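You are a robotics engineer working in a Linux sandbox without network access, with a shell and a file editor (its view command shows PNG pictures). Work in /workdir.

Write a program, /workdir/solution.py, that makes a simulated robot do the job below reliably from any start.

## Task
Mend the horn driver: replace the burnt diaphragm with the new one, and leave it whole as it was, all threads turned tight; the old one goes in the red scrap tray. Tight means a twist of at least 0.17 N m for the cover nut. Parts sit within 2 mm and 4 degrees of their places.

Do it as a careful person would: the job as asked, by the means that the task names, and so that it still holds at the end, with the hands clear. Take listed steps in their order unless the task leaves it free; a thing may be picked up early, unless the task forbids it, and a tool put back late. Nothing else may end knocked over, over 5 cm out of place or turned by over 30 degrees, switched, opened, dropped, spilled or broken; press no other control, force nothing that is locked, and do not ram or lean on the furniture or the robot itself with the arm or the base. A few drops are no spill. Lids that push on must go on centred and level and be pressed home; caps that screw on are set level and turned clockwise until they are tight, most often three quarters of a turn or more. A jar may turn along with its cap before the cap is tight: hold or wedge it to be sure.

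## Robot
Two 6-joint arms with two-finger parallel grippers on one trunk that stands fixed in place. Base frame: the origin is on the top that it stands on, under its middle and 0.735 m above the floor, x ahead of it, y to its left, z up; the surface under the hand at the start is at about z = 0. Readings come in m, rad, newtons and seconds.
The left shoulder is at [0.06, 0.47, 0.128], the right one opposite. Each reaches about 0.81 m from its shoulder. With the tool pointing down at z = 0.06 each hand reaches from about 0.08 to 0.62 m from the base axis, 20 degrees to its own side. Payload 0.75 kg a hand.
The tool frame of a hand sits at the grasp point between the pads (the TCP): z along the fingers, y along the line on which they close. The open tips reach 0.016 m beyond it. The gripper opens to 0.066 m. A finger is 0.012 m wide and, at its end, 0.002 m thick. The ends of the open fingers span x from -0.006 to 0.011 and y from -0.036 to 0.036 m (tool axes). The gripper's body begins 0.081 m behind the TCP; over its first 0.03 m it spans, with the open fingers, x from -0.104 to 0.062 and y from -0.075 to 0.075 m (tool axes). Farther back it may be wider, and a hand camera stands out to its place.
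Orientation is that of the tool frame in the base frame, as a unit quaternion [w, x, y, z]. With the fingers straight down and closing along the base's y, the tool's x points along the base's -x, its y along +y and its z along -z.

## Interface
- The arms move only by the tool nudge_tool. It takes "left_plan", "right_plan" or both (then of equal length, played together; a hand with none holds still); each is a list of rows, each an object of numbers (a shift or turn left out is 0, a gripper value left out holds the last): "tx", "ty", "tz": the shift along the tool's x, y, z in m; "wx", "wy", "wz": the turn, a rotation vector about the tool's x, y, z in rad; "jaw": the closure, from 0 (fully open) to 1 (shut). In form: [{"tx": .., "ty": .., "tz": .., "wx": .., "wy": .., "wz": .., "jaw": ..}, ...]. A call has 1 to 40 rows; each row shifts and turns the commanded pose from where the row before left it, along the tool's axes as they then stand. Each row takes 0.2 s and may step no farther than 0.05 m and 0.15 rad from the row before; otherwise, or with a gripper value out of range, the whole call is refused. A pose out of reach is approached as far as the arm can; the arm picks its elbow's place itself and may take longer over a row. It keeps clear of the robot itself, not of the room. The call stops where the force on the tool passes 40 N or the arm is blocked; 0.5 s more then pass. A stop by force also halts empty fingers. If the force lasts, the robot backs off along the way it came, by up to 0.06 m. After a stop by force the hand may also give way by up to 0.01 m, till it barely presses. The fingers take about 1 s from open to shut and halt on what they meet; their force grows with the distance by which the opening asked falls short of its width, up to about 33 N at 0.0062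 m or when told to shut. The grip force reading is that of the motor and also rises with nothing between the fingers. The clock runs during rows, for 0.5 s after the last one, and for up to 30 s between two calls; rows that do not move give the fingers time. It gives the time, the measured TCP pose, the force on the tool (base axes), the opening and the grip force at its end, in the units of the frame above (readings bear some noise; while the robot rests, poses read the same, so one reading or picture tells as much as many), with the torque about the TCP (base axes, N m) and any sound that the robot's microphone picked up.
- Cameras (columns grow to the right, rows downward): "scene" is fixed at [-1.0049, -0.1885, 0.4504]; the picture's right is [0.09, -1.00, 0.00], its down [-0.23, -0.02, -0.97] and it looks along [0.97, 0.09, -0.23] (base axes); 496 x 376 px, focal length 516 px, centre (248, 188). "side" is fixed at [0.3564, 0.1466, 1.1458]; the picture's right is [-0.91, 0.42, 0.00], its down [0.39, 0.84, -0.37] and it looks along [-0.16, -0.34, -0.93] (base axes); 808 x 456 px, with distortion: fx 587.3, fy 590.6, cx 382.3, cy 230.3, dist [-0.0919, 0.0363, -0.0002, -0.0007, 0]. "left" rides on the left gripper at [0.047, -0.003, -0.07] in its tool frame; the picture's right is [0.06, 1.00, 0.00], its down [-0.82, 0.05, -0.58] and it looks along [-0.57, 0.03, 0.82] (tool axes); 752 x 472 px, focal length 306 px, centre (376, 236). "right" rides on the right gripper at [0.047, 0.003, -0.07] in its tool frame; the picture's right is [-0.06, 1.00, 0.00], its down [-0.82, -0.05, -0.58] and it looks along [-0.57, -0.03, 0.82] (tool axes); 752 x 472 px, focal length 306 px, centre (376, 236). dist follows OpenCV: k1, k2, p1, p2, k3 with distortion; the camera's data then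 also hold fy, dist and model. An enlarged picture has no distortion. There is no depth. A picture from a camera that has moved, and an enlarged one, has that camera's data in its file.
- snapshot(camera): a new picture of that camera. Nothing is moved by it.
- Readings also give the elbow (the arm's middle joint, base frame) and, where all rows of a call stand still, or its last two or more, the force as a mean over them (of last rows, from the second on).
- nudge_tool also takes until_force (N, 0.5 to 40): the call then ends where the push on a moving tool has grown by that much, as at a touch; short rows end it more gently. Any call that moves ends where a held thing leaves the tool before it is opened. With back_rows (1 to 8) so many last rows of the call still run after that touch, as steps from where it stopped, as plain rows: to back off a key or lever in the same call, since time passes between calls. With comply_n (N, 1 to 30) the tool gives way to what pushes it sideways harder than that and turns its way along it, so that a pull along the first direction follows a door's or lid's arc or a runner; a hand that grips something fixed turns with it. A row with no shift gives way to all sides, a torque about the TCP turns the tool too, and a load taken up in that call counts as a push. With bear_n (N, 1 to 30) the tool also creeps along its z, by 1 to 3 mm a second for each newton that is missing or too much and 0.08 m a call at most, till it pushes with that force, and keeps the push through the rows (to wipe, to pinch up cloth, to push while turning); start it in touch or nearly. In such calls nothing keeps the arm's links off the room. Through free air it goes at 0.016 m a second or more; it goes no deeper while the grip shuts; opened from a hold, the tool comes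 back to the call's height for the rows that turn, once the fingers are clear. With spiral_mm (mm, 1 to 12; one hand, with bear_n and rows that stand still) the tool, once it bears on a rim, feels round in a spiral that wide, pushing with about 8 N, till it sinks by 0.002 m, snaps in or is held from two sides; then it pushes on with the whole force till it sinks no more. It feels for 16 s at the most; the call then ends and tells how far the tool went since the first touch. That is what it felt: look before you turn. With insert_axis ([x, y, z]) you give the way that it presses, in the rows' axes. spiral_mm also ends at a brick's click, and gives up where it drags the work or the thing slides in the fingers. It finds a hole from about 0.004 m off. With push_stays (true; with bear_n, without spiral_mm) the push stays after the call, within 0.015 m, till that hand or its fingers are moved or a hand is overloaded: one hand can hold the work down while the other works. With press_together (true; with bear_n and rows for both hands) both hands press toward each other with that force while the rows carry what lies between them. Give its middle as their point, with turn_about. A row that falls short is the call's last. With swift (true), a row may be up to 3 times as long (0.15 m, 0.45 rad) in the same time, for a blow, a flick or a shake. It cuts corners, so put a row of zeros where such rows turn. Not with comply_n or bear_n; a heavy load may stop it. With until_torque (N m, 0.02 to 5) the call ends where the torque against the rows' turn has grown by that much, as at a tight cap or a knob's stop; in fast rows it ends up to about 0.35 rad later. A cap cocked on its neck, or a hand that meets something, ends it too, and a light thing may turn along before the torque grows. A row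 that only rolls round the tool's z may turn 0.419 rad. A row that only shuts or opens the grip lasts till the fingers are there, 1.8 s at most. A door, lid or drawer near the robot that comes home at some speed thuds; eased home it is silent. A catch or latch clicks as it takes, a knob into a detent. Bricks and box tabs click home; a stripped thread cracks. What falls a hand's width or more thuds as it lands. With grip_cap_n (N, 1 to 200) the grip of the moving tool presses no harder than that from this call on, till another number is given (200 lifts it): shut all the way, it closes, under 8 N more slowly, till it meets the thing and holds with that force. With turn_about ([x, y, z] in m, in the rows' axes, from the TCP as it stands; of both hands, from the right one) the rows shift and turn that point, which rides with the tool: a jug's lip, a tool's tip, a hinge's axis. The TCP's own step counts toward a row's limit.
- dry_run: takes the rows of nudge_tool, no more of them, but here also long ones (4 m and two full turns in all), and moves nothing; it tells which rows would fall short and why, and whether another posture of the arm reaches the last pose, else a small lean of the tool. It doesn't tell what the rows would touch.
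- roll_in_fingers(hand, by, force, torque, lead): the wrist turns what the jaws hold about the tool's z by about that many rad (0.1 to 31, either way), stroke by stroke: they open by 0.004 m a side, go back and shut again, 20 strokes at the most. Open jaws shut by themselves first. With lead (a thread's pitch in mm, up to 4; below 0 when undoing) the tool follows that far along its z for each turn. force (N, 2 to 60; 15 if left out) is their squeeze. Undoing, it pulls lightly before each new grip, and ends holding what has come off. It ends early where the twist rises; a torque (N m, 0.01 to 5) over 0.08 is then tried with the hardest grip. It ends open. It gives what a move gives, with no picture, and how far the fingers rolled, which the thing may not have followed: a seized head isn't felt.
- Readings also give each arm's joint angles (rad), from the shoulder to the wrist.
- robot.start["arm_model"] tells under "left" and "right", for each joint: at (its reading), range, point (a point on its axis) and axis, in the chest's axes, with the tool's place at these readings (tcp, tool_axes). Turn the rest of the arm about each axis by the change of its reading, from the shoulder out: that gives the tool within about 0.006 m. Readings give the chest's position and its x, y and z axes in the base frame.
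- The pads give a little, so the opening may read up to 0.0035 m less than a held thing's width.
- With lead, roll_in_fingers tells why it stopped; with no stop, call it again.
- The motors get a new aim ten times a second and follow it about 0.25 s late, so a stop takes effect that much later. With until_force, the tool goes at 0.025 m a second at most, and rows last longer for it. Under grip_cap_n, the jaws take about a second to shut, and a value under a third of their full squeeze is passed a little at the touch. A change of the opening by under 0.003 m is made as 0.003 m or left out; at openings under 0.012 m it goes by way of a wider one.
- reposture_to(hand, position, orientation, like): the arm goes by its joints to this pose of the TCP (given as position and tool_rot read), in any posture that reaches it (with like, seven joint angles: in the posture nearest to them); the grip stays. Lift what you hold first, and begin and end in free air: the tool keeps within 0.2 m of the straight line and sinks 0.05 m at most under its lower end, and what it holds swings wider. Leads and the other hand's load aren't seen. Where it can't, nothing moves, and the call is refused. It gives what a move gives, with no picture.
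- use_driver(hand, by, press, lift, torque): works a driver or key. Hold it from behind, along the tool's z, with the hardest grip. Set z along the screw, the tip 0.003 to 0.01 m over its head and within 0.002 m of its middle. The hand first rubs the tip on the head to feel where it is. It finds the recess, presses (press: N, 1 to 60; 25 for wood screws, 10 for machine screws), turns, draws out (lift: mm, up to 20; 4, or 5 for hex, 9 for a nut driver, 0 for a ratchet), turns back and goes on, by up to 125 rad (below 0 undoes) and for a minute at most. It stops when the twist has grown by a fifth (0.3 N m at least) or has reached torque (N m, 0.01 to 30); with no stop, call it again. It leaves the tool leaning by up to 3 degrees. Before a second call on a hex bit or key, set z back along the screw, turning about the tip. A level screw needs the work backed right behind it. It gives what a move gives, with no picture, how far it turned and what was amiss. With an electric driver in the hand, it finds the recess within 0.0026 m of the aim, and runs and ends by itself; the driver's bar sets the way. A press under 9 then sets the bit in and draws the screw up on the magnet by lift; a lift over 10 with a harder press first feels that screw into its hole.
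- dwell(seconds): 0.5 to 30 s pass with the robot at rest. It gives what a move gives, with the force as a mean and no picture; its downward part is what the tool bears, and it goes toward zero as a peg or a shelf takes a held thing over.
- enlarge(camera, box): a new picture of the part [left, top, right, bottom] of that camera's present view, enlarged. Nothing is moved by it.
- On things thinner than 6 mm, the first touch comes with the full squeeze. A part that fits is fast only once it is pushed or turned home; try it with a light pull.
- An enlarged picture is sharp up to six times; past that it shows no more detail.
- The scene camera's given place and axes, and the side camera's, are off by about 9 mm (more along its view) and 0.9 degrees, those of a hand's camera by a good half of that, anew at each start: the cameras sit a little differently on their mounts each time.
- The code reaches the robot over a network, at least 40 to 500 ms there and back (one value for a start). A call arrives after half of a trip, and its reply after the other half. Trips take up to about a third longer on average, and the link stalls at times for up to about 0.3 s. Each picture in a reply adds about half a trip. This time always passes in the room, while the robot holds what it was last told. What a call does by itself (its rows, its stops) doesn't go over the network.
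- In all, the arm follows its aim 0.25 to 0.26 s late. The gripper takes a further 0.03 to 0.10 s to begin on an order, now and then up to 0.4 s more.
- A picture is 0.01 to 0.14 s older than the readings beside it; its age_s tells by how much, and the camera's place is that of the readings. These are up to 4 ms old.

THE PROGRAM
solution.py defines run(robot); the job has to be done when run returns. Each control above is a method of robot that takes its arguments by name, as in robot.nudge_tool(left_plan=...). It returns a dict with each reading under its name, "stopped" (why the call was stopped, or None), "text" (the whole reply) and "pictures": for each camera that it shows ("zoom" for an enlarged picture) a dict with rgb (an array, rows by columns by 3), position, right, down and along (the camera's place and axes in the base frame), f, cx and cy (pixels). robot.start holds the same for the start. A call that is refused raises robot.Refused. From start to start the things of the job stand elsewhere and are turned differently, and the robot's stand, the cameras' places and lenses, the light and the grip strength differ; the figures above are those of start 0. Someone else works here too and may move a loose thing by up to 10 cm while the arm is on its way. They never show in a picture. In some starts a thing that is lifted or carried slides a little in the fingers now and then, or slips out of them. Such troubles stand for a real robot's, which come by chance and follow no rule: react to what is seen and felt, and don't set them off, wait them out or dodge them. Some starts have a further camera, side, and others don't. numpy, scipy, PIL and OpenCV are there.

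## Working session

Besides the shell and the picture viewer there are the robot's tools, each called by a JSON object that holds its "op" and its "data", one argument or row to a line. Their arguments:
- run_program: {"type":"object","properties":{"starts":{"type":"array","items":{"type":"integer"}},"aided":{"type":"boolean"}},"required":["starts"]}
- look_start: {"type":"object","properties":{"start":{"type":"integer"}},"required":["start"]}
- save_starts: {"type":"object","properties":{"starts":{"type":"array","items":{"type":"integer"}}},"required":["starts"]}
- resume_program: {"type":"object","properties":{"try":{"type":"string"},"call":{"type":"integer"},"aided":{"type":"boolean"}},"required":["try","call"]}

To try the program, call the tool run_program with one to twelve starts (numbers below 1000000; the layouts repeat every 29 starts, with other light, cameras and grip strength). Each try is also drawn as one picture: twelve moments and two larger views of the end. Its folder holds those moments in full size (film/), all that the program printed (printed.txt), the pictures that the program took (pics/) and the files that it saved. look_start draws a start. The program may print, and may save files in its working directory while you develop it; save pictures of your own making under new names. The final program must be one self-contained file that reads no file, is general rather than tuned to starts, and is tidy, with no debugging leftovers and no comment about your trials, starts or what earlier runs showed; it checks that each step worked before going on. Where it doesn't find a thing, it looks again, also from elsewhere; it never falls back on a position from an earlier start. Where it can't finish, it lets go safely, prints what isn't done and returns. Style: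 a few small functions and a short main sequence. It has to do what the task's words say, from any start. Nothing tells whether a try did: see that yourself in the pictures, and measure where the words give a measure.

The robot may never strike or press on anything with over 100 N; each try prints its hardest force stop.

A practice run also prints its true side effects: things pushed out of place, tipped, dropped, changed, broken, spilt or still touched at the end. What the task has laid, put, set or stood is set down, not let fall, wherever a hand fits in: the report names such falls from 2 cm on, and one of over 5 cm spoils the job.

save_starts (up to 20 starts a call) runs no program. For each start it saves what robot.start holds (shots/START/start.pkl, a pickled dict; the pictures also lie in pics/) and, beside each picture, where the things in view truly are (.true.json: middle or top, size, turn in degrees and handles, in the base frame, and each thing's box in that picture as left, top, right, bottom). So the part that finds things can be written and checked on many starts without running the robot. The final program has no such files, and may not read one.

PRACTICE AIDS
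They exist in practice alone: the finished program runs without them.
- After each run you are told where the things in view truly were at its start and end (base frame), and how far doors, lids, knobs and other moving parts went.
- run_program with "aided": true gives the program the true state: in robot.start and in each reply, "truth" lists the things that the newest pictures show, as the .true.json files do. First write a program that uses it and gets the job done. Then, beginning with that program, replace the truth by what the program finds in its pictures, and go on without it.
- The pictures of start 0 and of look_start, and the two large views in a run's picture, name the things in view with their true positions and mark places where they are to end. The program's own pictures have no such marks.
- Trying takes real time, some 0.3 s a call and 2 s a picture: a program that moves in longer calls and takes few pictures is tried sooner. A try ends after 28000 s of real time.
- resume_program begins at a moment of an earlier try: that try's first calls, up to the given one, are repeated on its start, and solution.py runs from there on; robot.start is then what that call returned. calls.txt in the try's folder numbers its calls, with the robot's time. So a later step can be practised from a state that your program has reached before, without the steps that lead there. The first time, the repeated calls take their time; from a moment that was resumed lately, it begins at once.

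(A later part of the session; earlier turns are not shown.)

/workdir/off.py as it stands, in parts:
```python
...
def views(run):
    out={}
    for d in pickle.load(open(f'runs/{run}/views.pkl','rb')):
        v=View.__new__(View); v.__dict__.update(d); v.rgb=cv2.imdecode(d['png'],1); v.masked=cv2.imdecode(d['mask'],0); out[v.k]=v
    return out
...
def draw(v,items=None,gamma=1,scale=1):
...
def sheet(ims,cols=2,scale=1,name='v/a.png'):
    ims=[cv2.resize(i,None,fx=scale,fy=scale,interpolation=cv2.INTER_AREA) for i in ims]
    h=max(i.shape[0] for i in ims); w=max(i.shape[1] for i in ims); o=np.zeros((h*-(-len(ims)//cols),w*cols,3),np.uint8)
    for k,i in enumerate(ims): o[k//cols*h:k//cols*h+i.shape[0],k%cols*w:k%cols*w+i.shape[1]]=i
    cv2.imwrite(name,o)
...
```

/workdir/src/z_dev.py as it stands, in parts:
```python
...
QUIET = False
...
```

```bash
cd /workdir; cut -c1-210 runs/023_start31/trace.txt | head -150
```

```text
===== flip new diaphragm
176 travel  t 451.7 [  80.59 -229.09   56.12] yaw -138 lean 37 F [0.2, -1.0, 2.3] gap 0.062 err [ 2.99 -0.49 -0.78] mm [-0.17  4.   -1.51] deg
    177 sees other 15 0.96 [-15.44  10.19   4.53] mm [1.37 1.72 0.  ] deg at [  87.98 -198.95   26.53]
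    179 sees other 5 0.95 [ 0.01 -0.81 -1.59] mm [-0.14  1.3   0.03] deg at [  87.99 -199.76   24.94]
    181 sees other 4 0.98 [ 0.35 -1.53 -0.65] mm [ 0.4   0.05 -0.02] deg at [  88.34 -201.29   24.29]
183 reach_for new diaphragm t 458.0 [  83.09 -204.99   27.02] yaw -139 lean 37 F [0.4, -1.3, 1.2] gap 0.062 err [ 2.99 -0.49 -0.78] mm [-0.17  4.   -1.51] deg
184 grip new diaphragm t 459.7 [  82.99 -205.49   26.22] yaw -139 lean 37 F [0.6, -2.2, 0.6] gap 0.048 err [ 2.99 -0.49 -0.78] mm [-0.17  4.   -1.51] deg
    186 check_grasp other 4 0.95 [ 0.25 -0.38 -0.04] mm [ 0.27 -0.28 -0.01] deg at [  88.4  -201.38   45.17]
193 travel  t 477.0 [  68.29 -182.89   61.42] yaw 131 lean 47 F [-2.1, -4.2, -0.2] gap 0.048 err [ 2.99 -0.49 -0.78] mm [-0.17  4.   -1.51] deg
    194 check_grasp other 4 0.95 [-0.28  0.25  0.08] mm [-0.57 -0.55 -0.47] deg at [  66.93 -181.94   54.55]
    press [ 20.13 -27.79  -0.  ] [ 18.6 -23.2 -14.3] mm [0.67 0.48 0.1 ] deg [-0.6, 5.3, 5.6] 0.0476 time_s: 485.7
199 release  t 487.2 [  89.69 -212.79   22.02] yaw 132 lean 46 F [0.2, 0.1, 0.8] gap 0.0616 err [ 2.99 -0.49 -0.78] mm [-0.17  4.   -1.51] deg
    201 sees other 10 0.21 [-3.99  0.99 -5.57] mm [ 0.09  1.01 -0.  ] deg at [  78.84 -201.1     4.83]
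201 set_down RAISED Slipped('the new diaphragm did not stay as it was put') t 489.2 [ 105.59 -243.69   42.52] yaw 132 lean 44 F [-1.2, 0.3, -3.7] gap 0.0616 err [ 2.99 -0.49 -0.78] mm [-0.17  4.   -1.51] deg
the new diaphragm did not stay as it was put
TRUTH [([0.088, -0.193, 0.025], 146.0, 94, [-0.001, 0.051])]
===== right new diaphragm
    sightings 205 new diaphragm [(0.61, 94, [96, -188, 24]), (0.28, 20, [97, -189, 23]), (0.25, 72, [94, -184, 22]), (0.21, 93, [93, -185, 26])]
209 travel  t 498.0 [ 154.33 -294.84  180.66] yaw 134 lean 0 F [1.4, 3.5, 1.3] gap 0.0655 err [ 1.63  1.46 -2.14] mm [-0.14  4.2  -1.09] deg
    sightings 210 new diaphragm [(0.35, 93, [95, -187, 26]), (0.3, 5, [94, -186, 23]), (0.28, 98, [92, -182, 24]), (0.26, 15, [94, -186, 24])]
217 travel  t 508.3 [ 176.27 -228.48  180.06] yaw -167 lean 1 F [1.4, 3.1, 1.0] gap 0.0655 err [-3.33  7.12 -1.24] mm [ 0.69  3.56 -0.97] deg
    sightings 218 new diaphragm [(0.39, 132, [94, -187, 23]), (0.33, 93, [97, -189, 27]), (0.31, 75, [93, -186, 23]), (0.26, 77, [93, -187, 23])]
222 travel  t 518.8 [  60.   -193.19  176.82] yaw -47 lean 1 F [-0.1, -4.3, -2.3] gap 0.0655 err [ 0.7   3.71 -0.28] mm [ 1.1   3.84 -0.82] deg
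    223 sight_driver BODY 4 0.25 [-2.84  7.48 -0.99] mm [ 0.8  -0.21 -0.16] deg at [147.53 -62.18  -0.99]
    sightings 223 new diaphragm [(0.25, 31, [80, -176, 19]), (0.24, 81, [94, -187, 22]), (0.22, 155, [80, -177, 13]), (0.21, 32, [73, -174, 15])]
224 find new diaphragm t 518.8 [  59.58 -198.89  174.84] yaw -47 lean 3 F [-0.1, -4.3, -2.3] gap 0.0655 err [ 0.28 -1.99 -2.26] mm [-0.93  3.35 -1.03] deg
230 travel  t 527.1 [  97.48 -190.79   72.74] yaw -53 lean 0 F [0.1, 1.8, 3.1] gap 0.0616 err [ 0.28 -1.99 -2.26] mm [-0.93  3.35 -1.03] deg
    231 sees DIAPHRAGM 15 0.76 [-4.57 -2.71 -1.68] mm [-0.5  -0.49  1.45] deg at [  84.81 -181.81   22.6 ]
    233 sees DIAPHRAGM 5 0.79 [-0.98  0.21  0.04] mm [0.2  0.13 0.44] deg at [  83.83 -181.6    22.65]
    238 sees DIAPHRAGM 4 0.8 [-0.85  0.29  0.52] mm [0.06 0.04 0.06] deg at [  82.98 -181.32   23.17]
239 reach_for new diaphragm t 535.1 [  92.68 -193.19   32.84] yaw -53 lean 0 F [1.0, 1.8, -2.0] gap 0.0616 err [ 0.28 -1.99 -2.26] mm [-0.93  3.35 -1.03] deg
240 grip new diaphragm t 536.8 [  92.48 -193.29   32.94] yaw -53 lean 0 F [0.0, 2.8, 0.4] gap 0.048 err [ 0.28 -1.99 -2.26] mm [-0.93  3.35 -1.03] deg
    242 check_grasp DIAPHRAGM 4 0.72 [ 0.31  0.06 -0.29] mm [-0.29 -0.25  0.08] deg at [  82.87 -182.33   41.8 ]
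the new diaphragm sits askew in the fingers
249 travel  t 555.5 [  77.58 -195.59   60.04] yaw 127 lean 46 F [-3.1, -3.1, -1.0] gap 0.0484 err [ 0.28 -1.99 -2.26] mm [-0.93  3.35 -1.03] deg
    250 check_grasp DIAPHRAGM 4 0.71 [ 0.71 -0.55  0.28] mm [ 0.16  0.21 -0.03] deg at [  80.23 -198.91   42.46]
    press [ 11.7  -15.02  -0.  ] [ 10.7 -11.1 -18.7] mm [ 0.51  0.31 -0.16] deg [0.5, 2.1, 7.2] 0.0484 time_s: 562.5
255 release  t 563.8 [  89.28 -208.89   17.44] yaw 127 lean 46 F [-0.7, 0.1, 0.9] gap 0.062 err [ 0.28 -1.99 -2.26] mm [-0.93  3.35 -1.03] deg
    257 sees DIAPHRAGM 10 0.19 [  8.36 -11.4   -0.06] mm [-0.32  0.62  0.01] deg at [  92.09 -211.54   -3.14]
257 set_down RAISED Slipped('the new diaphragm did not stay as it was put') t 565.6 [ 105.48 -237.39   38.24] yaw 127 lean 46 F [0.9, 1.7, -3.9] gap 0.062 err [ 0.28 -1.99 -2.26] mm [-0.93  3.35 -1.03] deg
257 recover RAISED Slipped('the new diaphragm did not stay as it was put') t 565.6 [ 105.48 -237.39   38.24] yaw 127 lean 46 F [0.9, 1.7, -3.9] gap 0.062 err [ 0.28 -1.99 -2.26] mm [-0.93  3.35 -1.03] deg
the new diaphragm did not stay as it was put
    sightings 262 new diaphragm [(0.94, 0, [117, -201, 10]), (0.94, 0, [117, -201, 10]), (0.93, 0, [117, -201, 10]), (0.45, 35, [116, -199, 9])]
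266 find new diaphragm t 570.6 [ 107.11 -234.28  149.86] yaw 127 lean 2 F [1.1, 0.6, -0.8] gap 0.0659 err [ 0.41  1.52 -1.04] mm [-0.33  3.94 -1.17] deg
266 recover new diaphragm t 570.6 [ 107.11 -234.28  149.86] yaw 127 lean 2 F [1.1, 0.6, -0.8] gap 0.0659 err [ 0.41  1.52 -1.04] mm [-0.33  3.94 -1.17] deg
271 travel  t 583.2 [ 116.91 -198.78   63.36] yaw 120 lean 1 F [0.2, 1.5, 3.8] gap 0.062 err [ 0.41  1.52 -1.04] mm [-0.33  3.94 -1.17] deg
    272 sees DIAPHRAGM 15 0.97 [-4.02  0.61  0.62] mm [-0.09  0.58 -0.  ] deg at [ 112.87 -200.33   -0.53]
    274 sees DIAPHRAGM 5 0.97 [-0.87  0.29  0.19] mm [ 0.42  0.31 -0.  ] deg at [ 112.01 -200.05   -0.34]
    278 sees DIAPHRAGM 4 0.94 [-0.96  0.67 -0.12] mm [ 0.57  0.2  -0.  ] deg at [ 111.05 -199.38   -0.47]
281 reach_for new diaphragm t 592.1 [ 110.61 -199.68   25.76] yaw 120 lean 0 F [0.4, 1.3, -1.7] gap 0.062 err [ 0.41  1.52 -1.04] mm [-0.33  3.94 -1.17] deg
282 grip new diaphragm t 593.6 [ 110.51 -199.48   26.06] yaw 121 lean 0 F [0.5, 1.0, -0.3] gap 0.048 err [ 0.41  1.52 -1.04] mm [-0.33  3.94 -1.17] deg
    284 check_grasp DIAPHRAGM 4 0.92 [-0.81  0.1   0.49] mm [-0.28  0.41  0.01] deg at [ 109.88 -199.25   19.13]
287 travel  t 598.7 [ 109.31 -214.58   56.16] yaw 120 lean 1 F [1.3, 4.8, -1.4] gap 0.048 err [ 0.41  1.52 -1.04] mm [-0.33  3.94 -1.17] deg
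    288 check_grasp DIAPHRAGM 4 0.93 [ 0.01 -0.02 -0.01] mm [-0.03  0.01  0.01] deg at [ 109.49 -214.36   30.12]
    press [ 0.  0. -0.] [ 0.2  0.2 -6.6] mm [ 0.06  0.1  -0.  ] deg [-0.3, 0.5, 7.5] 0.048 time_s: 604.0
293 release  t 605.2 [ 110.01 -215.28   25.26] yaw 120 lean 1 F [0.4, 0.1, 1.4] gap 0.0616 err [ 0.41  1.52 -1.04] mm [-0.33  3.94 -1.17] deg
    295 sees DIAPHRAGM 10 0.97 [ 1.59 -0.25 -0.28] mm [ 0.09 -0.03 -0.  ] deg at [ 110.58 -214.89   -0.36]
295 set_down  t 607.0 [ 109.71 -219.48   57.26] yaw 121 lean 2 F [0.3, -0.1, -4.4] gap 0.0616 err [ 0.41  1.52 -1.04] mm [-0.33  3.94 -1.17] deg
TRUTH [([0.107, -0.222, 0.011], 133.0, 0, [0.0, 0.023])]
===== flip first nut
303 travel  t 617.2 [  -5.79 -130.98   50.26] yaw -163 lean 36 F [0.3, 0.6, 2.4] gap 0.0359 err [ 0.41  1.52 -1.04] mm [-0.33  3.94 -1.17] deg
    304 sees other 15 0.86 [-11.41  11.1    3.34] mm [ 1.12 -1.43  2.65] deg at [  13.63 -112.86   17.6 ]
    306 sees other 5 0.91 [ 0.08 -0.51 -0.61] mm [ 0.76 -1.67 -2.45] deg at [  13.71 -113.37   16.99]
    311 sees other 4 0.98 [ 0.09 -1.38  0.78] mm [-0.19  3.61  0.81] deg at [  13.8  -114.75   17.78]
314 reach_for first nut t 627.1 [   7.61 -117.28   21.96] yaw -162 lean 37 F [0.2, 0.3, -3.0] gap 0.0359 err [ 0.41  1.52 -1.04] mm [-0.33  3.94 -1.17] deg
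315 grip first nut t 628.1 [   7.41 -117.08   22.06] yaw -162 lean 37 F [-0.5, -0.1, 0.7] gap 0.0242 err [ 0.41  1.52 -1.04] mm [-0.33  3.94 -1.17] deg
    317 check_grasp other 4 0.97 [ 0.44 -0.51  0.02] mm [-0.36  0.7  -1.7 ] deg at [  15.04 -115.68   35.79]
    dry_run right hand would fall short: row 1, 2 (row 1: the arm would meet the robot's body; short by 0.02 m and 2.478 rad; another posture of the arm reaches t
    dry_run right hand would fall short: row 1, 2 (row 1: the arm would meet the robot's body; short by 0.016 m and 2.443 rad; another posture of the arm reaches 
    dry_run right hand would fall short: row 1, 2 (row 1: the arm would meet the robot's body; short by 0.016 m and 2.443 rad; another posture of the arm reaches 
    dry_run right hand would fall short: row 1, 2 (row 1: the arm would meet the robot's body; short by 0.017 m and 2.426 rad; another posture of the arm reaches 
    dry_run right hand would fall short: row 1, 2 (row 1: the arm would meet the robot's body; short by 0.02 m and 2.426 rad; another posture of the arm reaches t
    dry_run right hand would fall short: row 1, 2 (row 1: the arm would meet the robot's body; short by 0.023 m and 2.409 rad; another posture of the arm reaches 
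    dry_run right hand would fall short: row 1, 2 (row 1: the arm would meet the robot's body; short by 0.037 m and 2.339 rad; another posture of the arm reaches 
    dry_run right hand would fall short: row 1, 2 (row 1: the arm would meet the robot's body; short by 0.034 m and 1.518 rad; another posture of the arm reaches 
    dry_run right hand would fall short: row 1, 2 (row 1: the arm would meet the robot's body; short by 0.031 m and 2.339 rad; another posture of the arm reaches 
    dry_run right hand would fall short: row 1, 2 (row 1: the arm would meet the robot's body; short by 0.041 m and 1.518 rad; another posture of the arm reaches 
    dry_run right hand would fall short: row 1, 2 (row 1: the arm would meet the robot's body; short by 0.043 m and 1.536 rad; another posture of the arm reaches 
334 travel  t 647.1 [ -41.99 -100.48   48.86] yaw 152 lean 46 F [-0.3, -4.4, 0.6] gap 0.0242 err [ 0.41  1.52 -1.04] mm [-0.33  3.94 -1.17] deg
    335 check_grasp other 4 0.93 [-0.54  0.33 -0.21] mm [ 2.43 -1.74 -0.31] deg at [-45.5  -98.53  41.11]
    press [15.32 -9.08 -0.  ] [  8.6  -5.6 -14.2] mm [0.61 0.11 0.12] deg [-2.7, 4.7, 5.0] 0.0238 time_s: 653.9
340 release  t 655.1 [ -29.69 -105.98   12.76] yaw 152 lean 46 F [-1.5, 4.9, 5.6] gap 0.0355 err [ 0.41  1.52 -1.04] mm [-0.33  3.94 -1.17] deg
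    342 sees other 10 0.17 [-5.94 -2.54 -1.66] mm [1.28 1.2  3.16] deg at [ -46.48 -103.13    0.61]
342 set_down RAISED Slipped('the first nut did not stay as it was put') t 656.9 [   0.21 -122.98   32.16] yaw 152 lean 45 F [1.1, 4.2, -3.7] gap 0.0359 err [ 0.41  1.52 -1.04] mm [-0.33  3.94 -1.17] deg
the first nut did not stay as it was put
TRUTH [([-0.036, -0.097, 0.012], -122.0, 90, [-0.005, 0.028])]
===== right first nut
    347 sight_driver BODY 4 0.56 [-6.13  4.89  5.62] mm [0.43 1.37 0.36] deg at [144.25 -64.77   5.62]
    sightings 347 first nut [(0.55, 72, [68, -80, 20]), (0.55, 64, [-36, -200, 25]), (0.54, 108, [71, -77, 21]), (0.38, 13, [88, -20, 10])]
359 travel  t 685.0 [  63.41 -163.12  177.83] yaw 152 lean 1 F [-0.1, -2.6, -0.6] gap 0.0659 err [ 1.41 -6.62  3.73] mm [-2.12  3.59 -1.18] deg
    sightings 360 first nut [(0.61, 63, [23, -253, 18]), (0.46, 65, [77, -70, 21]), (0.46, 77, [73, -80, 16]), (0.42, 103, [76, -77, 17])]
372 travel  t 709.5 [ 61.43 -92.38 177.49] yaw -148 lean 0 F [0.6, -6.6, -2.3] gap 0.0659 err [ 1.03 -2.48 -2.81] mm [-0.79  3.67 -0.77] deg
    sightings 373 first nut [(0.69, 91, [-29, -95, 14]), (0.63, 127, [-37, -195, 6]), (0.6, 50, [-41, -199, 4]), (0.51, 86, [79, -30, 14])]
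381 find first nut t 709.5 [ 62.34 -92.98 178.3 ] yaw -148 lean 1 F [0.6, -6.6, -2.3] gap 0.0659 err [ 1.94 -3.08 -2.  ] mm [-0.99  3.76 -0.66] deg
    dry_run right hand would fall short: row 1, 2 (row 1: the arm would meet the robot's body; short by 0.136 m and 3.246 rad; another posture of the arm reaches 
    dry_run right hand would fall short: row 1, 2 (row 1: the arm would meet the robot's body; short by 0.137 m and 3.246 rad; another posture of the arm reaches 
    dry_run right hand would fall short: row 1 (row 1: the arm would meet the robot's body; short by 0.057 m and 0.349 rad; another posture of the arm reaches the
    dry_run right hand would fall short: row 1, 2 (row 1: the arm would meet the robot's body; short by 0.137 m and 3.264 rad; another posture of the arm reaches 
    dry_run right hand would fall short: row 1 (row 1: the arm would meet the robot's body; short by 0.065 m and 0.401 rad; another posture of the arm reaches the
    dry_run right hand would fall short: row 1, 2 (row 1: the arm would meet the robot's body; short by 0.137 m and 3.264 rad; another posture of the arm reaches 
    dry_run right hand would fall short: row 1, 2 (row 1: the arm would meet the robot's body; short by 0.07 m and 0.436 rad; another posture of the arm reaches t
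    dry_run right hand would fall short: row 1, 2 (row 1: the arm would meet the robot's body; short by 0.074 m and 0.454 rad; no clear posture reaches the last p
    dry_run right hand would fall short: row 1, 2 (row 1: the arm would meet the robot's body; short by 0.139 m and 3.264 rad; no clear posture reaches the last p
    dry_run right hand would fall short: row 1, 2 (row 1: the arm would meet the robot's body; short by 0.079 m and 0.489 rad; no clear posture reaches the last p
    dry_run right hand would fall short: row 1, 2 (row 1: the arm would meet the robot's body; short by 0.14 m and 3.264 rad; no clear posture reaches the last po
    dry_run right hand would fall short: row 1, 2 (row 1: the arm would meet the robot's body; short by 0.084 m and 0.506 rad; no clear posture reaches the last p
    dry_run right hand would fall short: row 1, 2 (row 1: the arm would meet the robot's body; short by 0.088 m and 0.524 rad; no clear posture reaches the last p
    dry_run right hand would fall short: row 1, 2 (row 1: the arm would meet the robot's body; short by 0.143 m and 3.281 rad; another posture of the arm reaches 
396 reach_for RAISED Trouble('the hand does not reach there') t 729.0 [ 62.94 -90.78 179.5 ] yaw -148 lean 0 F [0.6, 1.2, 0.8] gap 0.0359 err [ 1.94 -3.08 -2.  ] mm [-0.99  3.76 -0.66] deg
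Traceback (most recent call last):
  File "solution.py", line 1378, in main
    print('===== right', part.name); search(bench, part); move(bench, part, lambda b: park(b)); print('TRUTH', true_of(hand, part))
                                                          ~~~~^^^^^^^^^^^^^^^^^^^^^^^^^^^^^^^^
  File "solution.py", line 1225, in move
    fetch(bench, part)
    ~~~~~^^^^^^^^^^^^^
  File "solution.py", line 1207, in fetch
    (unscrew if on_stud else take)(bench, part)
    ~~~~~~~~~~~~~~~~~~~~~~~~~~~~~~^^^^^^^^^^^^^
  File "solution.py", line 982, in take
    reach_for(bench, part)
    ~~~~~~~~~^^^^^^^^^^^^^
  File "solution.py", line 1328, in g
    try: out = f(*a, **k)
               ~^^^^^^^^^
  File "solution.py", line 955, in reach_for
    yaw, lean = grip_way(bench, part)
                ~~~~~~~~^^^^^^^^^^^^^
  File "solution.py", line 940, in grip_way
    return bench.roomiest(product(yaws, [0] if part.sits else LEANS), tools_of, opening(part), part, toll)
           ~~~~~~~~~~~~~~^^^^^^^^^^^^^^^^^^^^^^^^^^^^^^^^^^^^^^^^^^^^^^^^^^^^^^^^^^^^^^^^^^^^^^^^^^^^^^^^^
  File "solution.py", line 902, in roomiest
    raise Trouble("the hand does not reach there")
<run_path>.Trouble: the hand does not reach there
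===== flip cover
403 travel  t 739.4 [ -36.16 -196.58   57.1 ] yaw 137 lean 36 F [3.4, -4.7, -0.1] gap 0.0659 err [ 1.94 -3.08 -2.  ] mm [-0.99  3.76 -0.66] deg
    404 sees other 15 0.84 [ 0.02  1.48 -1.85] mm [-0.69  0.31  0.76] deg at [ -13.11 -219.36   24.53]
    406 sees other 5 0.82 [-0.2  -1.12  0.18] mm [-0.13  0.36  0.27] deg at [ -13.32 -220.48   24.71]
    410 sees other 4 0.82 [-0.12 -0.59  0.56] mm [-0.01  0.09  0.14] deg at [ -13.44 -221.07   25.27]
411 reach_for cover t 747.0 [ -18.16 -215.98   22.9 ] yaw 136 lean 38 F [0.5, 0.4, -3.5] gap 0.0659 err [ 1.94 -3.08 -2.  ] mm [-0.99  3.76 -0.66] deg
412 grip cover t 748.5 [ -18.56 -215.68   23.8 ] yaw 136 lean 38 F [-1.7, 3.2, -1.2] gap 0.0569 err [ 1.94 -3.08 -2.  ] mm [-0.99  3.76 -0.66] deg
    414 check_grasp other 4 0.87 [-0.1   0.57  0.53] mm [ 0.34 -0.05  0.45] deg at [ -13.64 -219.11   45.07]
421 travel  t 765.6 [ -63.16 -258.98   92.2 ] yaw -134 lean 46 F [-0.7, 2.6, -3.6] gap 0.0569 err [ 1.94 -3.08 -2.  ] mm [-0.99  3.76 -0.66] deg
    422 check_grasp other 4 0.87 [-0.27 -0.24 -0.11] mm [-0.1   0.09  0.4 ] deg at [ -61.43 -257.26   85.42]
    press [47.32 49.72 -0.  ] [ 46.   45.7 -43.1] mm [-0.82  0.39 -0.27] deg [0.3, -3.9, 2.4] 0.0569 time_s: 775.9
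427 release  t 777.1 [ -16.86 -211.68   27.1 ] yaw -134 lean 47 F [0.2, -4.0, 1.9] gap 0.0659 err [ 1.94 -3.08 -2.  ] mm [-0.99  3.76 -0.66] deg
    429 sees other 10 0.31 [ 9.2   6.49 -0.94] mm [ -0.28  -0.34 -53.72] deg at [ -13.08 -210.82    9.46]
429 set_down RAISED Slipped('the cover did not stay as it was put') t 779.1 [   1.14 -193.28   48.8 ] yaw -134 lean 47 F [-0.7, -2.3, -1.8] gap 0.0659 err [ 1.94 -3.08 -2.  ] mm [-0.99  3.76 -0.66] deg
the cover did not stay as it was put
TRUTH [([-0.011, -0.195, 0.013], -158.0, 180, [0.0, 0.026])]
```

```bash
cd /workdir && tail -n +151 runs/023_start31/trace.txt | grep -v "dry_run" | cut -c1-170 | sed 's/ err .*//' | head -70; grep -c dry_run runs/023_start31/trace.txt; awk '{print $2}' runs/023_start31/calls.txt | cut -d'(' -f1 | sort | uniq -c; ls -l --time-style=full-iso runs/023_start31/pics | awk '{print $7,$9}' | grep png | sort | awk 'NR%25==0'
```

```text
===== right cover
    434 sight_driver BODY 4 0.0 [-4.32 -4.32  0.  ] mm [0. 0. 0.] deg at [146.05 -73.98   0.  ]
    434 sight_driver BODY 24 0.0 [-25.93 -25.93  -8.64] mm [ 0.  0. -6.] deg at [124.45 -95.58  -8.64]
    sightings 434 cover [(0.74, 179, [-5, -188, 12]), (0.74, 179, [-5, -188, 12]), (0.74, 179, [-5, -188, 12]), (0.36, 3, [-4, -189, 12])]
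445 travel  t 812.0 [  47.74 -142.28  179.4 ] yaw -133 lean 1 F [1.2, -4.4, -2.1] gap 0.0659
    446 sight_driver BODY 4 0.0 [-4.3  -2.15  0.  ] mm [0. 0. 0.] deg at [146.07 -71.81   0.  ]
    446 sight_driver BODY 24 0.0 [-19.35  10.75  -8.6 ] mm [ 0.  0. -4.] deg at [131.02 -58.91  -8.6 ]
    sightings 446 cover [(0.71, 180, [-3, -194, 9]), (0.68, 180, [-3, -194, 9]), (0.2, 144, [-116, -386, 24]), (0.18, 36, [-111, -378, 30])]
454 find cover t 812.0 [  47.74 -142.28  179.4 ] yaw -133 lean 1 F [1.2, -4.4, -2.1] gap 0.0659
460 travel  t 849.4 [ -40.26 -203.38   44.4 ] yaw 22 lean 45 F [-1.5, 1.2, 2.3] gap 0.0659
    461 sees COVER 15 0.75 [-13.89   6.42   3.73] mm [0.53 4.02 2.24] deg at [ -18.88 -182.23   28.25]
    463 sees COVER 5 0.67 [ 2.21 -0.92 -0.14] mm [-0.16  0.38 -1.14] deg at [ -16.67 -183.16   28.1 ]
    468 sees COVER 4 0.71 [-0.64 -1.01  0.11] mm [-0.78  0.1  -3.62] deg at [ -17.31 -184.16   28.22]
471 reach_for cover t 859.3 [ -25.96 -186.88   21.7 ] yaw 24 lean 46 F [-4.9, -7.6, 15.7] gap 0.0647
472 grip cover t 860.8 [ -26.26 -183.68   21.7 ] yaw 24 lean 46 F [-2.6, -3.0, 13.0] gap 0.0573
    474 check_grasp COVER 4 0.73 [-0.48  3.67  0.45] mm [ 0.15 -0.07  4.14] deg at [ -11.04 -178.14   44.82]
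the cover sits askew in the fingers
488 travel  t 876.7 [ -70.76 -176.08   93.7 ] yaw -22 lean 37 F [-0.2, 4.7, -2.1] gap 0.0569
    489 check_grasp COVER 4 0.74 [-0.37  0.26 -0.33] mm [ 2.54 -1.46  0.51] deg at [ -63.77 -179.1    85.26]
    press [ 66.89 -27.58  -0.  ] [ 63.1 -23.9 -16.1] mm [ 0.46  0.94 -0.61] deg [-2.7, 4.2, 5.6] 0.0569 time_s: 887.0
494 release  t 888.2 [  -4.46 -199.98   52.9 ] yaw -21 lean 38 F [-1.3, 0.6, 2.3] gap 0.0659
    496 sees COVER 10 0.1 [8.24 4.03 2.04] mm [0.01 1.26 0.52] deg at [  -7.39 -190.95   34.14]
496 set_down RAISED Slipped('the cover did not stay as it was put') t 890.0 [  19.24 -218.78   73.6 ] yaw -21 lean 37 F [-0.7, 0.0, -4.1] gap 0.0659
496 recover RAISED Slipped('the cover did not stay as it was put') t 890.0 [  19.24 -218.78   73.6 ] yaw -21 lean 37 F [-0.7, 0.0, -4.1] gap 0.0659
the cover did not stay as it was put
    sightings 500 cover [(0.33, 99, [81, -71, 29]), (0.31, 81, [83, -69, 28]), (0.27, 1, [117, -225, -2]), (0.26, 90, [-21, -447, 13])]
511 travel  t 925.4 [ -44.63 -201.9   177.18] yaw -20 lean 1 F [2.8, -4.1, -3.1] gap 0.0659
    sightings 512 cover [(0.34, 177, [-64, -129, 15]), (0.33, 165, [-59, -126, 6]), (0.23, 91, [-102, -435, 19]), (0.18, 145, [249, -221, 33])]
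522 travel  t 956.7 [ -33.49 -268.6   181.87] yaw 39 lean 2 F [-1.8, 4.0, 2.1] gap 0.0659
    sightings 523 cover [(0.28, 74, [84, -70, 32]), (0.26, 75, [152, -135, 32]), (0.24, 77, [158, -147, 30]), (0.24, 113, [139, -88, 91])]
534 travel  t 989.2 [  31.84 -293.47  176.96] yaw 100 lean 1 F [1.3, -2.4, -3.3] gap 0.0659
    sightings 535 cover [(0.64, 180, [-67, -131, 13]), (0.3, 146, [9, 45, 27]), (0.3, 100, [225, -223, 31]), (0.28, 88, [-73, -120, 24])]
543 find cover t 989.2 [  27.83 -294.75  182.06] yaw 101 lean 1 F [1.3, -2.4, -3.3] gap 0.0659
543 recover cover t 989.2 [  27.83 -294.75  182.06] yaw 101 lean 1 F [1.3, -2.4, -3.3] gap 0.0659
550 travel  t 1025.5 [ -43.87 -149.05   50.56] yaw -40 lean 37 F [-0.2, -3.7, 0.8] gap 0.0659
    551 sees COVER 15 0.82 [-10.97 -11.26  -2.47] mm [-1.31  1.04  2.36] deg at [ -78.16 -141.81   23.55]
    553 sees COVER 5 0.76 [-0.78  1.23  0.88] mm [-0.08  0.18  0.14] deg at [ -78.95 -140.58   24.43]
    558 sees COVER 4 0.78 [0.09 0.57 0.2 ] mm [-0.07  0.12  0.18] deg at [ -78.86 -140.01   24.63]
558 reach_for cover t 1032.5 [ -74.07 -144.25   18.46] yaw -39 lean 37 F [-0.9, 2.9, -2.1] gap 0.0659
559 grip cover t 1034.3 [ -73.87 -144.55   18.56] yaw -39 lean 37 F [-1.4, 2.3, 0.0] gap 0.0569
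    561 check_grasp COVER 4 0.77 [ 0.24 -0.    0.02] mm [-0.12 -0.16  0.13] deg at [ -76.84 -140.56   42.99]
the cover sits askew in the fingers
567 travel  t 1048.6 [ -39.77 -218.95   89.36] yaw -40 lean 46 F [-1.0, 1.4, -2.4] gap 0.0569
    568 check_grasp COVER 4 0.62 [ 0.05 -0.12 -0.02] mm [ 0.24  0.56 -0.01] deg at [ -44.76 -214.43   83.57]
    568 check_grasp COVER 12 0.2 [-0.97  4.04 -8.68] mm [ 0.47  1.4  -0.16] deg at [ -45.79 -210.27   74.91]
    568 check_grasp COVER 12 0.21 [-1.27  3.7  -5.78] mm [-1.26 -1.41 -1.61] deg at [ -46.08 -210.61   77.81]
    568 check_grasp COVER 12 0.29 [ 1.49 -0.15 -4.38] mm [ 2.78  2.79 -2.75] deg at [ -43.32 -214.46   79.21]
    568 check_grasp COVER 12 0.62 [ 0.05 -0.13 -0.04] mm [ 5.3   6.69 -0.21] deg at [ -44.76 -214.44   83.55]
    568 check_grasp COVER 12 0.63 [ 0.05 -0.12 -0.01] mm [ 0.24  0.57 -0.01] deg at [ -44.76 -214.43   83.57]
    568 check_grasp COVER 12 0.63 [ 0.05 -0.12 -0.01] mm [-4.85 -5.58  0.18] deg at [ -44.76 -214.43   83.57]
    568 check_grasp COVER 12 0.22 [-2.32  1.54  4.87] mm [-1.94 -2.25  4.25] deg at [ -47.13 -212.77   88.46]
    568 check_grasp COVER 12 0.3 [-5.58  4.67  4.73] mm [-4.64 -5.47  1.21] deg at [ -50.4  -209.64   88.32]
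    568 check_grasp COVER 12 0.14 [3.55 0.62 3.58] mm [-1.7  -1.07 -0.43] deg at [ -41.26 -213.68   87.17]
    press [-56.29  50.58  -0.  ] [-52.5  49.6  -3.7] mm [-0.37 -0.81 -0.77] deg [5.0, -6.1, 4.2] 0.0569 time_s: 1060.9
573 release  t 1062.2 [ -94.37 -171.15   62.46] yaw -40 lean 47 F [2.8, -3.2, 1.3] gap 0.0659
    575 sees COVER 10 0.15 [-7.12 -4.96 -6.2 ] mm [ 2.23 -0.98  3.04] deg at [ -93.45 -180.67   36.  ]
575 set_down RAISED Slipped('the cover did not stay as it was put') t 1064.0 [-116.87 -151.65   84.76] yaw -40 lean 48 F [4.4, -5.4, 0.3] gap 0.0659
575 recover RAISED Slipped('the cover did not stay as it was put') t 1064.0 [-116.87 -151.65   84.76] yaw -40 lean 48 F [4.4, -5.4, 0.3] gap 0.0659
the cover did not stay as it was put
    sightings 580 cover [(0.71, 179, [-53, -248, 21]), (0.27, 115, [210, -235, 29]), (0.23, 101, [-40, -263, 18]), (0.22, 52, [-23, -34, 31])]
592 travel  t 1102.3 [-180.92 -170.78  179.77] yaw 19 lean 0 F [3.0, -3.3, -3.7] gap 0.0659
    sightings 593 cover [(0.28, 77, [158, 121, 29]), (0.23, 26, [111, -76, 80]), (0.23, 89, [96, -210, 21]), (0.21, 87, [141, -144, 35])]
601 find cover t 1102.3 [-176.73 -174.73  169.61] yaw 20 lean 1 F [3.0, -3.3, -3.7] gap 0.0659
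601 recover cover t 1102.3 [-176.73 -174.73  169.61] yaw 20 lean 1 F [3.0, -3.3, -3.7] gap 0.0659
608 travel  t 1138.1 [ -67.03 -219.93   61.11] yaw 116 lean 37 F [2.9, -3.1, 0.3] gap 0.0659
    609 sees COVER 15 0.82 [  8.34   0.4  -11.86] mm [ 0.3  -1.19  2.36] deg at [ -44.12 -246.95   22.1 ]
    611 sees COVER 5 0.8 [-0.31  0.24 -0.19] mm [-0.7   1.01  0.08] deg at [ -44.44 -246.71   21.92]
    614 sees COVER 4 0.78 [-0.41 -0.15 -0.25] mm [ 0.23 -0.04  0.48] deg at [ -44.85 -246.86   21.67]
614 reach_for cover t 1143.7 [ -47.63 -241.23   14.81] yaw 116 lean 37 F [0.3, -2.6, 1.6] gap 0.0659
615 grip cover t 1145.5 [ -47.43 -241.73   14.41] yaw 116 lean 38 F [0.9, -3.2, -0.1] gap 0.0569
35
      1 1.3
      1 100.5
      1 100.8
      1 1000.9
      1 1003.9
      1 1006.6
      1 1009.6
      1 1012.7
      1 1016.3
      1 1016.8
      1 1016.9
      1 1021.7
      1 1022.7
      1 1024.5
      1 1025.5
      1 1025.6
      1 1027.7
      1 1027.8
      1 1029.5
      1 1030.5
      1 1031.5
      2 1032.5
      1 1034.3
      1 1036.1
      1 1036.2
      1 1041.7
      1 1041.8
      1 1044.0
      1 1045.6
      1 1047.6
      1 1048.6
      1 1048.7
      1 1052.3
      1 1060.9
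      1 1061.0
      1 1061.2
      1 1062.2
      1 1064.0
      1 1064.1
      1 1065.2
      1 1067.3
      1 1068.5
      1 1069.4
      1 1069.5
      1 1075.1
      1 1078.4
      1 1081.2
      1 1084.1
      1 1086.8
      1 1089.3
      1 1092.0
      1 1094.6
      1 1097.6
      1 1099.0
      1 1101.3
      1 1102.3
      1 1102.4
      1 1106.7
      1 1109.5
      1 111.5
      1 111.6
      1 1112.4
      1 1115.4
      1 1118.3
      1 112.9
      1 1121.2
      1 1124.1
      1 1127.0
      1 1130.2
      2 1130.7
      1 1134.3
      1 1135.4
      1 1137.2
      1 1138.1
      1 1138.2
      2 1140.8
      1 1142.7
      1 1143.7
      1 1143.8
      1 1145.5
      1 1147.3
      1 1147.4
      2 1153.3
      1 1155.6
      1 1157.6
      1 1159.8
      2 1160.8
      1 1162.4
      1 1171.0
      1 1171.1
      1 1171.3
      1 1172.3
      1 1174.3
      1 1174.4
      1 1175.5
      1 1177.5
      1 1178.5
      1 1179.2
      1 1179.3
      1 1183.2
      1 1186.2
      1 1189.3
      1 1192.4
      1 1195.5
      1 1198.7
      1 1201.3
      1 1204.1
      1 1207.3
      1 1209.0
      1 1210.3
      1 1210.4
      1 1213.8
      1 1216.7
      1 1219.6
      1 1222.5
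      1 1225.4
      1 1228.5
      1 123.6
      1 123.7
      1 1231.5
      1 1234.4
      1 1238.1
      1 1238.6
      1 1238.7
      1 124.9
      1 1242.0
      1 1244.0
      1 1244.9
      1 1245.0
      1 1247.1
      1 1248.1
      1 1248.9
      1 1249.0
      1 1251.3
      1 1254.0
      1 1256.8
      1 1259.7
      1 1262.5
      1 1265.2
      1 1268.0
      1 1271.0
      1 1272.6
      1 1274.0
      1 1274.1
      1 1276.6
      1 1279.3
      1 1281.5
      1 1284.3
      1 1286.8
      1 1288.8
      1 1291.7
      1 1295.4
      1 1295.8
      1 1295.9
      1 1297.8
      1 1299.6
      2 1300.8
      2 1303.0
      1 1305.0
      1 1306.0
      1 1307.0
      1 1308.0
      1 1308.1
      1 1309.8
      1 1311.8
      1 1311.9
      1 1317.1
      1 1317.2
      1 1319.4
      1 1320.8
      1 1323.0
      2 1324.0
      1 1325.7
      1 1334.2
      1 1334.3
      1 1334.5
      1 1335.5
      2 1337.5
      1 1338.7
      1 1340.8
      1 1341.8
      1 1342.5
      1 1342.6
      1 1345.1
      1 1347.8
      1 135.5
      1 135.6
      1 1350.7
      1 1353.4
      1 1356.3
      1 1359.3
      1 136.7
      1 1362.3
      1 1365.0
      1 1368.2
      1 1369.8
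      1 137.7
      1 1371.2
      1 1372.2
      1 1372.3
      1 1375.0
      1 1377.7
      1 138.7
      1 1380.8
      1 1383.6
      1 1386.4
      1 1389.4
      1 139.7
      1 1392.4
      1 1395.7
      1 1399.3
      1 1399.7
      1 1399.8
      2 1399.9
      1 1402.3
      1 1407.9
      1 1408.9
      1 1413.3
      1 1414.2
      1 1414.3
      1 1416.5
      1 1417.9
      1 1418.9
      1 1419.9
      1 1420.0
      1 1422.2
      1 1423.2
      1 1424.0
      1 1424.1
      1 1428.8
      1 1431.6
      1 1434.4
      1 1437.1
      1 1440.2
      1 1443.1
      1 1446.3
      1 1449.0
      1 1452.4
      1 1455.0
      1 1457.3
      1 1458.3
      1 1460.9
      1 1461.0
      1 1465.4
      1 1467.9
      1 1470.7
      1 1473.5
      1 1476.1
      1 1479.1
      1 1481.8
      1 1484.3
      1 1487.0
      1 1489.8
      1 1490.8
      1 1490.9
      1 1492.8
      1 1495.4
      1 1497.9
      2 150.7
      1 1500.2
      1 1502.9
      1 1506.2
      1 1509.1
      1 151.9
      1 1511.6
      1 1515.2
      1 1515.6
      1 1515.7
      1 1518.1
      1 152.9
      1 1520.7
      1 1521.8
      1 1526.3
      1 1527.5
      1 1527.6
      1 1529.9
      1 153.9
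      1 1530.0
      1 1531.9
      1 1532.9
      1 1533.8
      1 1534.0
      1 1535.4
      1 1536.4
      1 1537.4
      1 1538.4
      1 1539.9
      2 1541.7
      1 1548.5
      1 1548.6
      1 1552.5
      1 1554.5
      1 1555.5
      1 1559.3
      1 1560.3
      1 1560.4
      1 1562.2
      2 1570.8
      1 1571.0
      1 1572.0
      1 1573.8
      1 1573.9
      1 1575.0
      1 1576.7
      1 1577.5
      1 1577.6
      1 1580.5
      1 1583.2
      1 1586.3
      1 1589.1
      1 1591.7
      1 1594.4
      1 1596.9
      1 1599.7
      1 1603.2
      1 1604.7
      1 1610.1
      1 1611.1
      2 1612.2
      1 1615.5
      1 1618.3
      1 1621.0
      1 1623.7
      1 1626.2
      1 1628.2
      1 1630.7
      1 1633.3
      1 1636.7
      2 1637.2
      1 1639.2
      1 164.5
      1 164.6
      1 1641.6
      1 1646.0
      2 1647.0
      1 1648.7
      1 1648.8
      1 1650.5
      1 1651.5
      1 1652.7
      1 1653.7
      1 1653.8
      1 1655.7
      2 1657.5
      2 1664.5
      1 1668.2
      1 1669.9
      1 1673.8
      1 1674.7
      1 1674.8
      1 1676.4
      1 1685.0
      1 1685.1
      1 1685.2
      1 1686.2
      1 1688.0
      1 1688.1
      1 1690.6
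      1 175.5
      1 175.6
      1 176.9
      1 177.9
      1 178.9
      1 179.8
      1 190.5
      1 190.6
      2 201.4
      1 212.4
      1 212.5
      1 213.7
      1 214.7
      1 215.7
      2 227.0
      1 228.3
      1 229.2
      1 230.2
      1 231.2
      1 232.4
      1 234.2
      2 235.6
      1 237.4
      1 239.3
      1 241.3
      1 242.3
      1 243.7
      1 243.8
      1 245.7
      1 246.7
      1 248.7
      1 248.8
      1 249.7
      1 251.5
      1 256.9
      1 258.0
      1 258.1
      1 260.2
      1 260.3
      1 261.8
      1 261.9
      1 264.5
      1 265.5
      2 276.1
      1 287.1
      1 287.2
      1 298.0
      1 298.1
      1 299.2
      1 3.7
      1 309.8
      1 309.9
      1 321.1
      1 321.2
      1 332.5
      1 332.6
      1 34.3
      1 34.4
      1 343.4
      1 343.5
      1 354.4
      1 354.5
      1 36.6
      1 365.7
      1 365.8
      1 37.6
      2 376.6
      1 38.6
      1 38.7
      1 387.8
      1 387.9
      1 389.0
      1 390.2
      1 392.0
      1 393.4
      1 393.5
      1 395.0
      1 396.8
      1 398.8
      1 399.8
      1 4.7
      1 4.8
      1 4.9
      2 40.2
      1 401.2
      1 401.3
      1 403.4
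      1 404.4
      2 406.2
      1 407.6
      1 409.2
      1 411.2
      1 412.2
      1 413.2
      1 413.3
      1 415.3
      1 415.4
      1 417.3
      1 417.4
      1 418.6
      1 420.3
      1 422.3
      1 422.4
      1 426.1
      1 428.8
      2 43.0
      1 430.6
      1 431.9
      1 432.9
      1 433.0
      1 437.2
      1 438.2
      1 440.0
      1 440.1
      1 441.1
      1 443.0
      1 443.1
      1 444.9
      1 448.0
      1 448.9
      1 45.7
      1 450.7
      1 451.7
      1 451.8
      1 453.7
      1 453.8
      1 455.6
      1 455.7
      1 456.9
      1 458.0
      1 459.7
      2 46.9
      1 461.5
      1 461.6
      1 467.3
      1 467.4
      1 469.7
      1 472.9
      1 473.9
      1 476.0
      1 477.0
      1 477.1
      1 478.7
      1 485.7
      1 485.8
      1 486.0
      1 487.2
      2 489.2
      1 489.5
      1 491.6
      1 492.5
      1 492.6
      1 493.3
      1 494.9
      1 496.6
      1 498.0
      1 498.1
      1 499.1
      1 500.5
      1 501.9
      1 503.6
      1 506.4
      1 507.4
      1 508.3
      1 508.4
      1 509.1
      1 510.6
      1 517.8
      1 518.8
      1 518.9
      1 520.0
      1 522.1
      1 522.5
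      1 522.7
      1 524.2
      1 525.5
      1 527.1
      1 527.2
      1 529.1
      1 529.2
      1 530.8
      1 531.8
      1 532.8
      1 533.9
      1 534.0
      1 535.1
      1 536.8
      1 538.6
      1 538.7
      1 54.2
      1 544.3
      1 544.4
      1 546.1
      1 55.2
      1 55.3
      1 551.5
      1 552.5
      1 554.5
      1 555.5
      1 555.6
      1 557.2
      1 562.5
      1 562.6
      1 562.8
      1 563.8
      1 565.6
      1 565.7
      1 566.7
      1 568.6
      1 569.8
      1 570.6
      1 570.7
      1 571.7
      1 573.0
      1 574.3
      1 575.6
      1 577.9
      1 579.9
      1 58.1
      1 580.0
      1 581.7
      1 583.2
      1 583.3
      1 585.1
      1 585.2
      1 586.8
      1 587.8
      2 588.9
      1 59.1
      1 59.2
      1 590.1
      1 591.1
      1 592.1
      1 593.6
      1 595.6
      1 595.7
      1 597.0
      1 597.1
      1 598.7
      1 598.8
      1 6.1
      1 600.4
      2 604.0
      1 604.2
      1 605.2
      2 607.0
      1 607.3
      1 608.5
      1 609.6
      1 609.7
      1 611.5
      1 614.4
      1 615.4
      1 617.2
      1 617.3
      2 619.1
      1 620.9
      1 621.9
      1 622.9
      1 623.9
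      1 624.0
      1 625.1
      1 626.1
      1 627.1
      1 628.1
      2 629.9
      1 635.4
      1 635.5
      2 635.6
      1 635.7
      1 635.8
      2 635.9
      1 636.0
      1 636.1
      2 636.2
      1 636.3
      1 639.7
      1 641.7
      1 646.1
      2 647.1
      1 648.7
      1 653.9
      1 654.0
      1 654.1
      1 655.1
      1 656.9
      1 657.0
      1 657.3
      1 659.3
      1 66.0
      1 660.3
      2 661.5
      1 665.1
      1 666.6
      1 668.1
      1 669.6
      1 671.2
      1 674.0
      1 675.7
      1 677.5
      1 68.6
      1 680.1
      1 681.5
      1 684.0
      1 685.0
      1 685.1
      1 69.5
      1 69.6
      1 691.8
      1 693.4
      1 695.1
      1 696.7
      1 698.3
      1 699.9
      1 701.4
      1 702.9
      1 704.6
      1 706.1
      1 708.5
      1 709.5
      1 709.6
      1 71.8
      1 71.9
      1 716.6
      1 718.0
      1 719.2
      1 720.6
      1 722.0
      1 723.6
      1 725.0
      1 726.4
      1 729.0
      1 729.3
      2 729.4
      1 729.5
      1 729.6
      1 729.7
      2 729.8
      1 729.9
      1 73.5
      1 730.0
      1 730.1
      1 730.3
      1 730.4
      1 730.5
      1 731.6
      1 732.8
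      1 733.2
      1 733.3
      1 736.7
      1 737.6
      1 739.4
      1 739.5
      1 74.4
      1 74.5
      1 741.6
      1 741.7
      1 743.6
      1 744.6
      1 745.6
      1 745.7
      1 747.0
      1 748.5
      1 750.2
      1 750.3
      2 756.0
      1 758.5
      1 761.6
      1 762.6
      1 764.6
      2 765.6
      1 767.3
      1 77.1
      1 775.9
      1 776.0
      1 776.1
      1 777.1
      1 779.1
      1 779.2
      1 779.6
      1 78.1
      1 781.6
      1 782.6
      1 783.4
      1 783.5
      1 786.2
      1 789.3
      1 792.1
      1 794.7
      1 797.2
      1 800.0
      1 802.8
      1 805.7
      1 809.1
      1 810.7
      1 812.0
      1 812.1
      1 815.7
      1 818.6
      1 821.2
      1 824.2
      1 827.0
      1 829.7
      1 832.7
      1 835.5
      1 839.3
      1 839.8
      1 839.9
      1 846.2
      1 847.4
      1 849.4
      1 849.5
      1 851.2
      1 851.3
      1 853.0
      1 854.0
      1 855.0
      2 856.0
      1 857.3
      1 858.3
      1 859.3
      1 860.8
      1 862.8
      1 862.9
      1 868.8
      1 868.9
      2 869.0
      1 869.1
      2 869.2
      1 869.3
      1 869.4
      1 869.5
      1 871.9
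      1 873.9
      1 875.0
      1 876.7
      1 876.8
      1 878.4
      2 88.7
      1 887.0
      1 887.1
      1 887.2
      1 888.2
      1 890.0
      1 890.1
      1 891.2
      1 893.1
      1 893.9
      1 894.0
      1 899.1
      1 90.0
      1 902.0
      1 904.9
      1 907.7
      1 910.5
      1 913.6
      1 916.4
      1 919.2
      1 922.6
      1 924.0
      2 925.4
      1 930.8
      1 933.7
      1 936.5
      1 939.4
      1 942.2
      1 944.9
      1 947.8
      1 950.4
      1 953.7
      1 956.7
      1 956.8
      1 962.2
      1 965.2
      1 968.0
      1 970.9
      1 973.8
      1 976.9
      1 979.7
      1 982.6
      1 985.4
      1 988.2
      1 989.2
      1 989.3
      1 993.2
      1 995.6
      1 998.2
00:00:00.000000000 286_right.png
00:00:00.000000000 380_right.png
00:00:00.000000000 418_zoom.png
00:00:00.000000000 492_zoom.png
00:00:00.000000000 558_zoom.png
00:00:00.000000000 598_right.png
00:00:00.000000000 656_right.png
00:00:00.000000000 703_zoom.png
00:00:00.000000000 765_right.png
00:00:00.000000000 816_zoom.png
00:00:00.000000000 862_right.png
00:00:00.000000000 921_right.png
```

```bash
cd /workdir && export OMP_NUM_THREADS=1 && cat > /tmp/sv.py <<'E'
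exec(open('off.py').read()); QUIET=True
V=views(sys.argv[1]); ks=[int(a) for a in sys.argv[3:]]
sheet([draw(V[min(V,key=lambda x:abs(x-k))],gamma=0.8) for k in ks],int(sys.argv[2]),1.9/int(sys.argv[2]) if int(sys.argv[2])>1 else 1)
E
python3 /tmp/sv.py 023_start31 3 194 197 201 205 210 253 335 338 342 422 425 429
```

```text
(no output)
```

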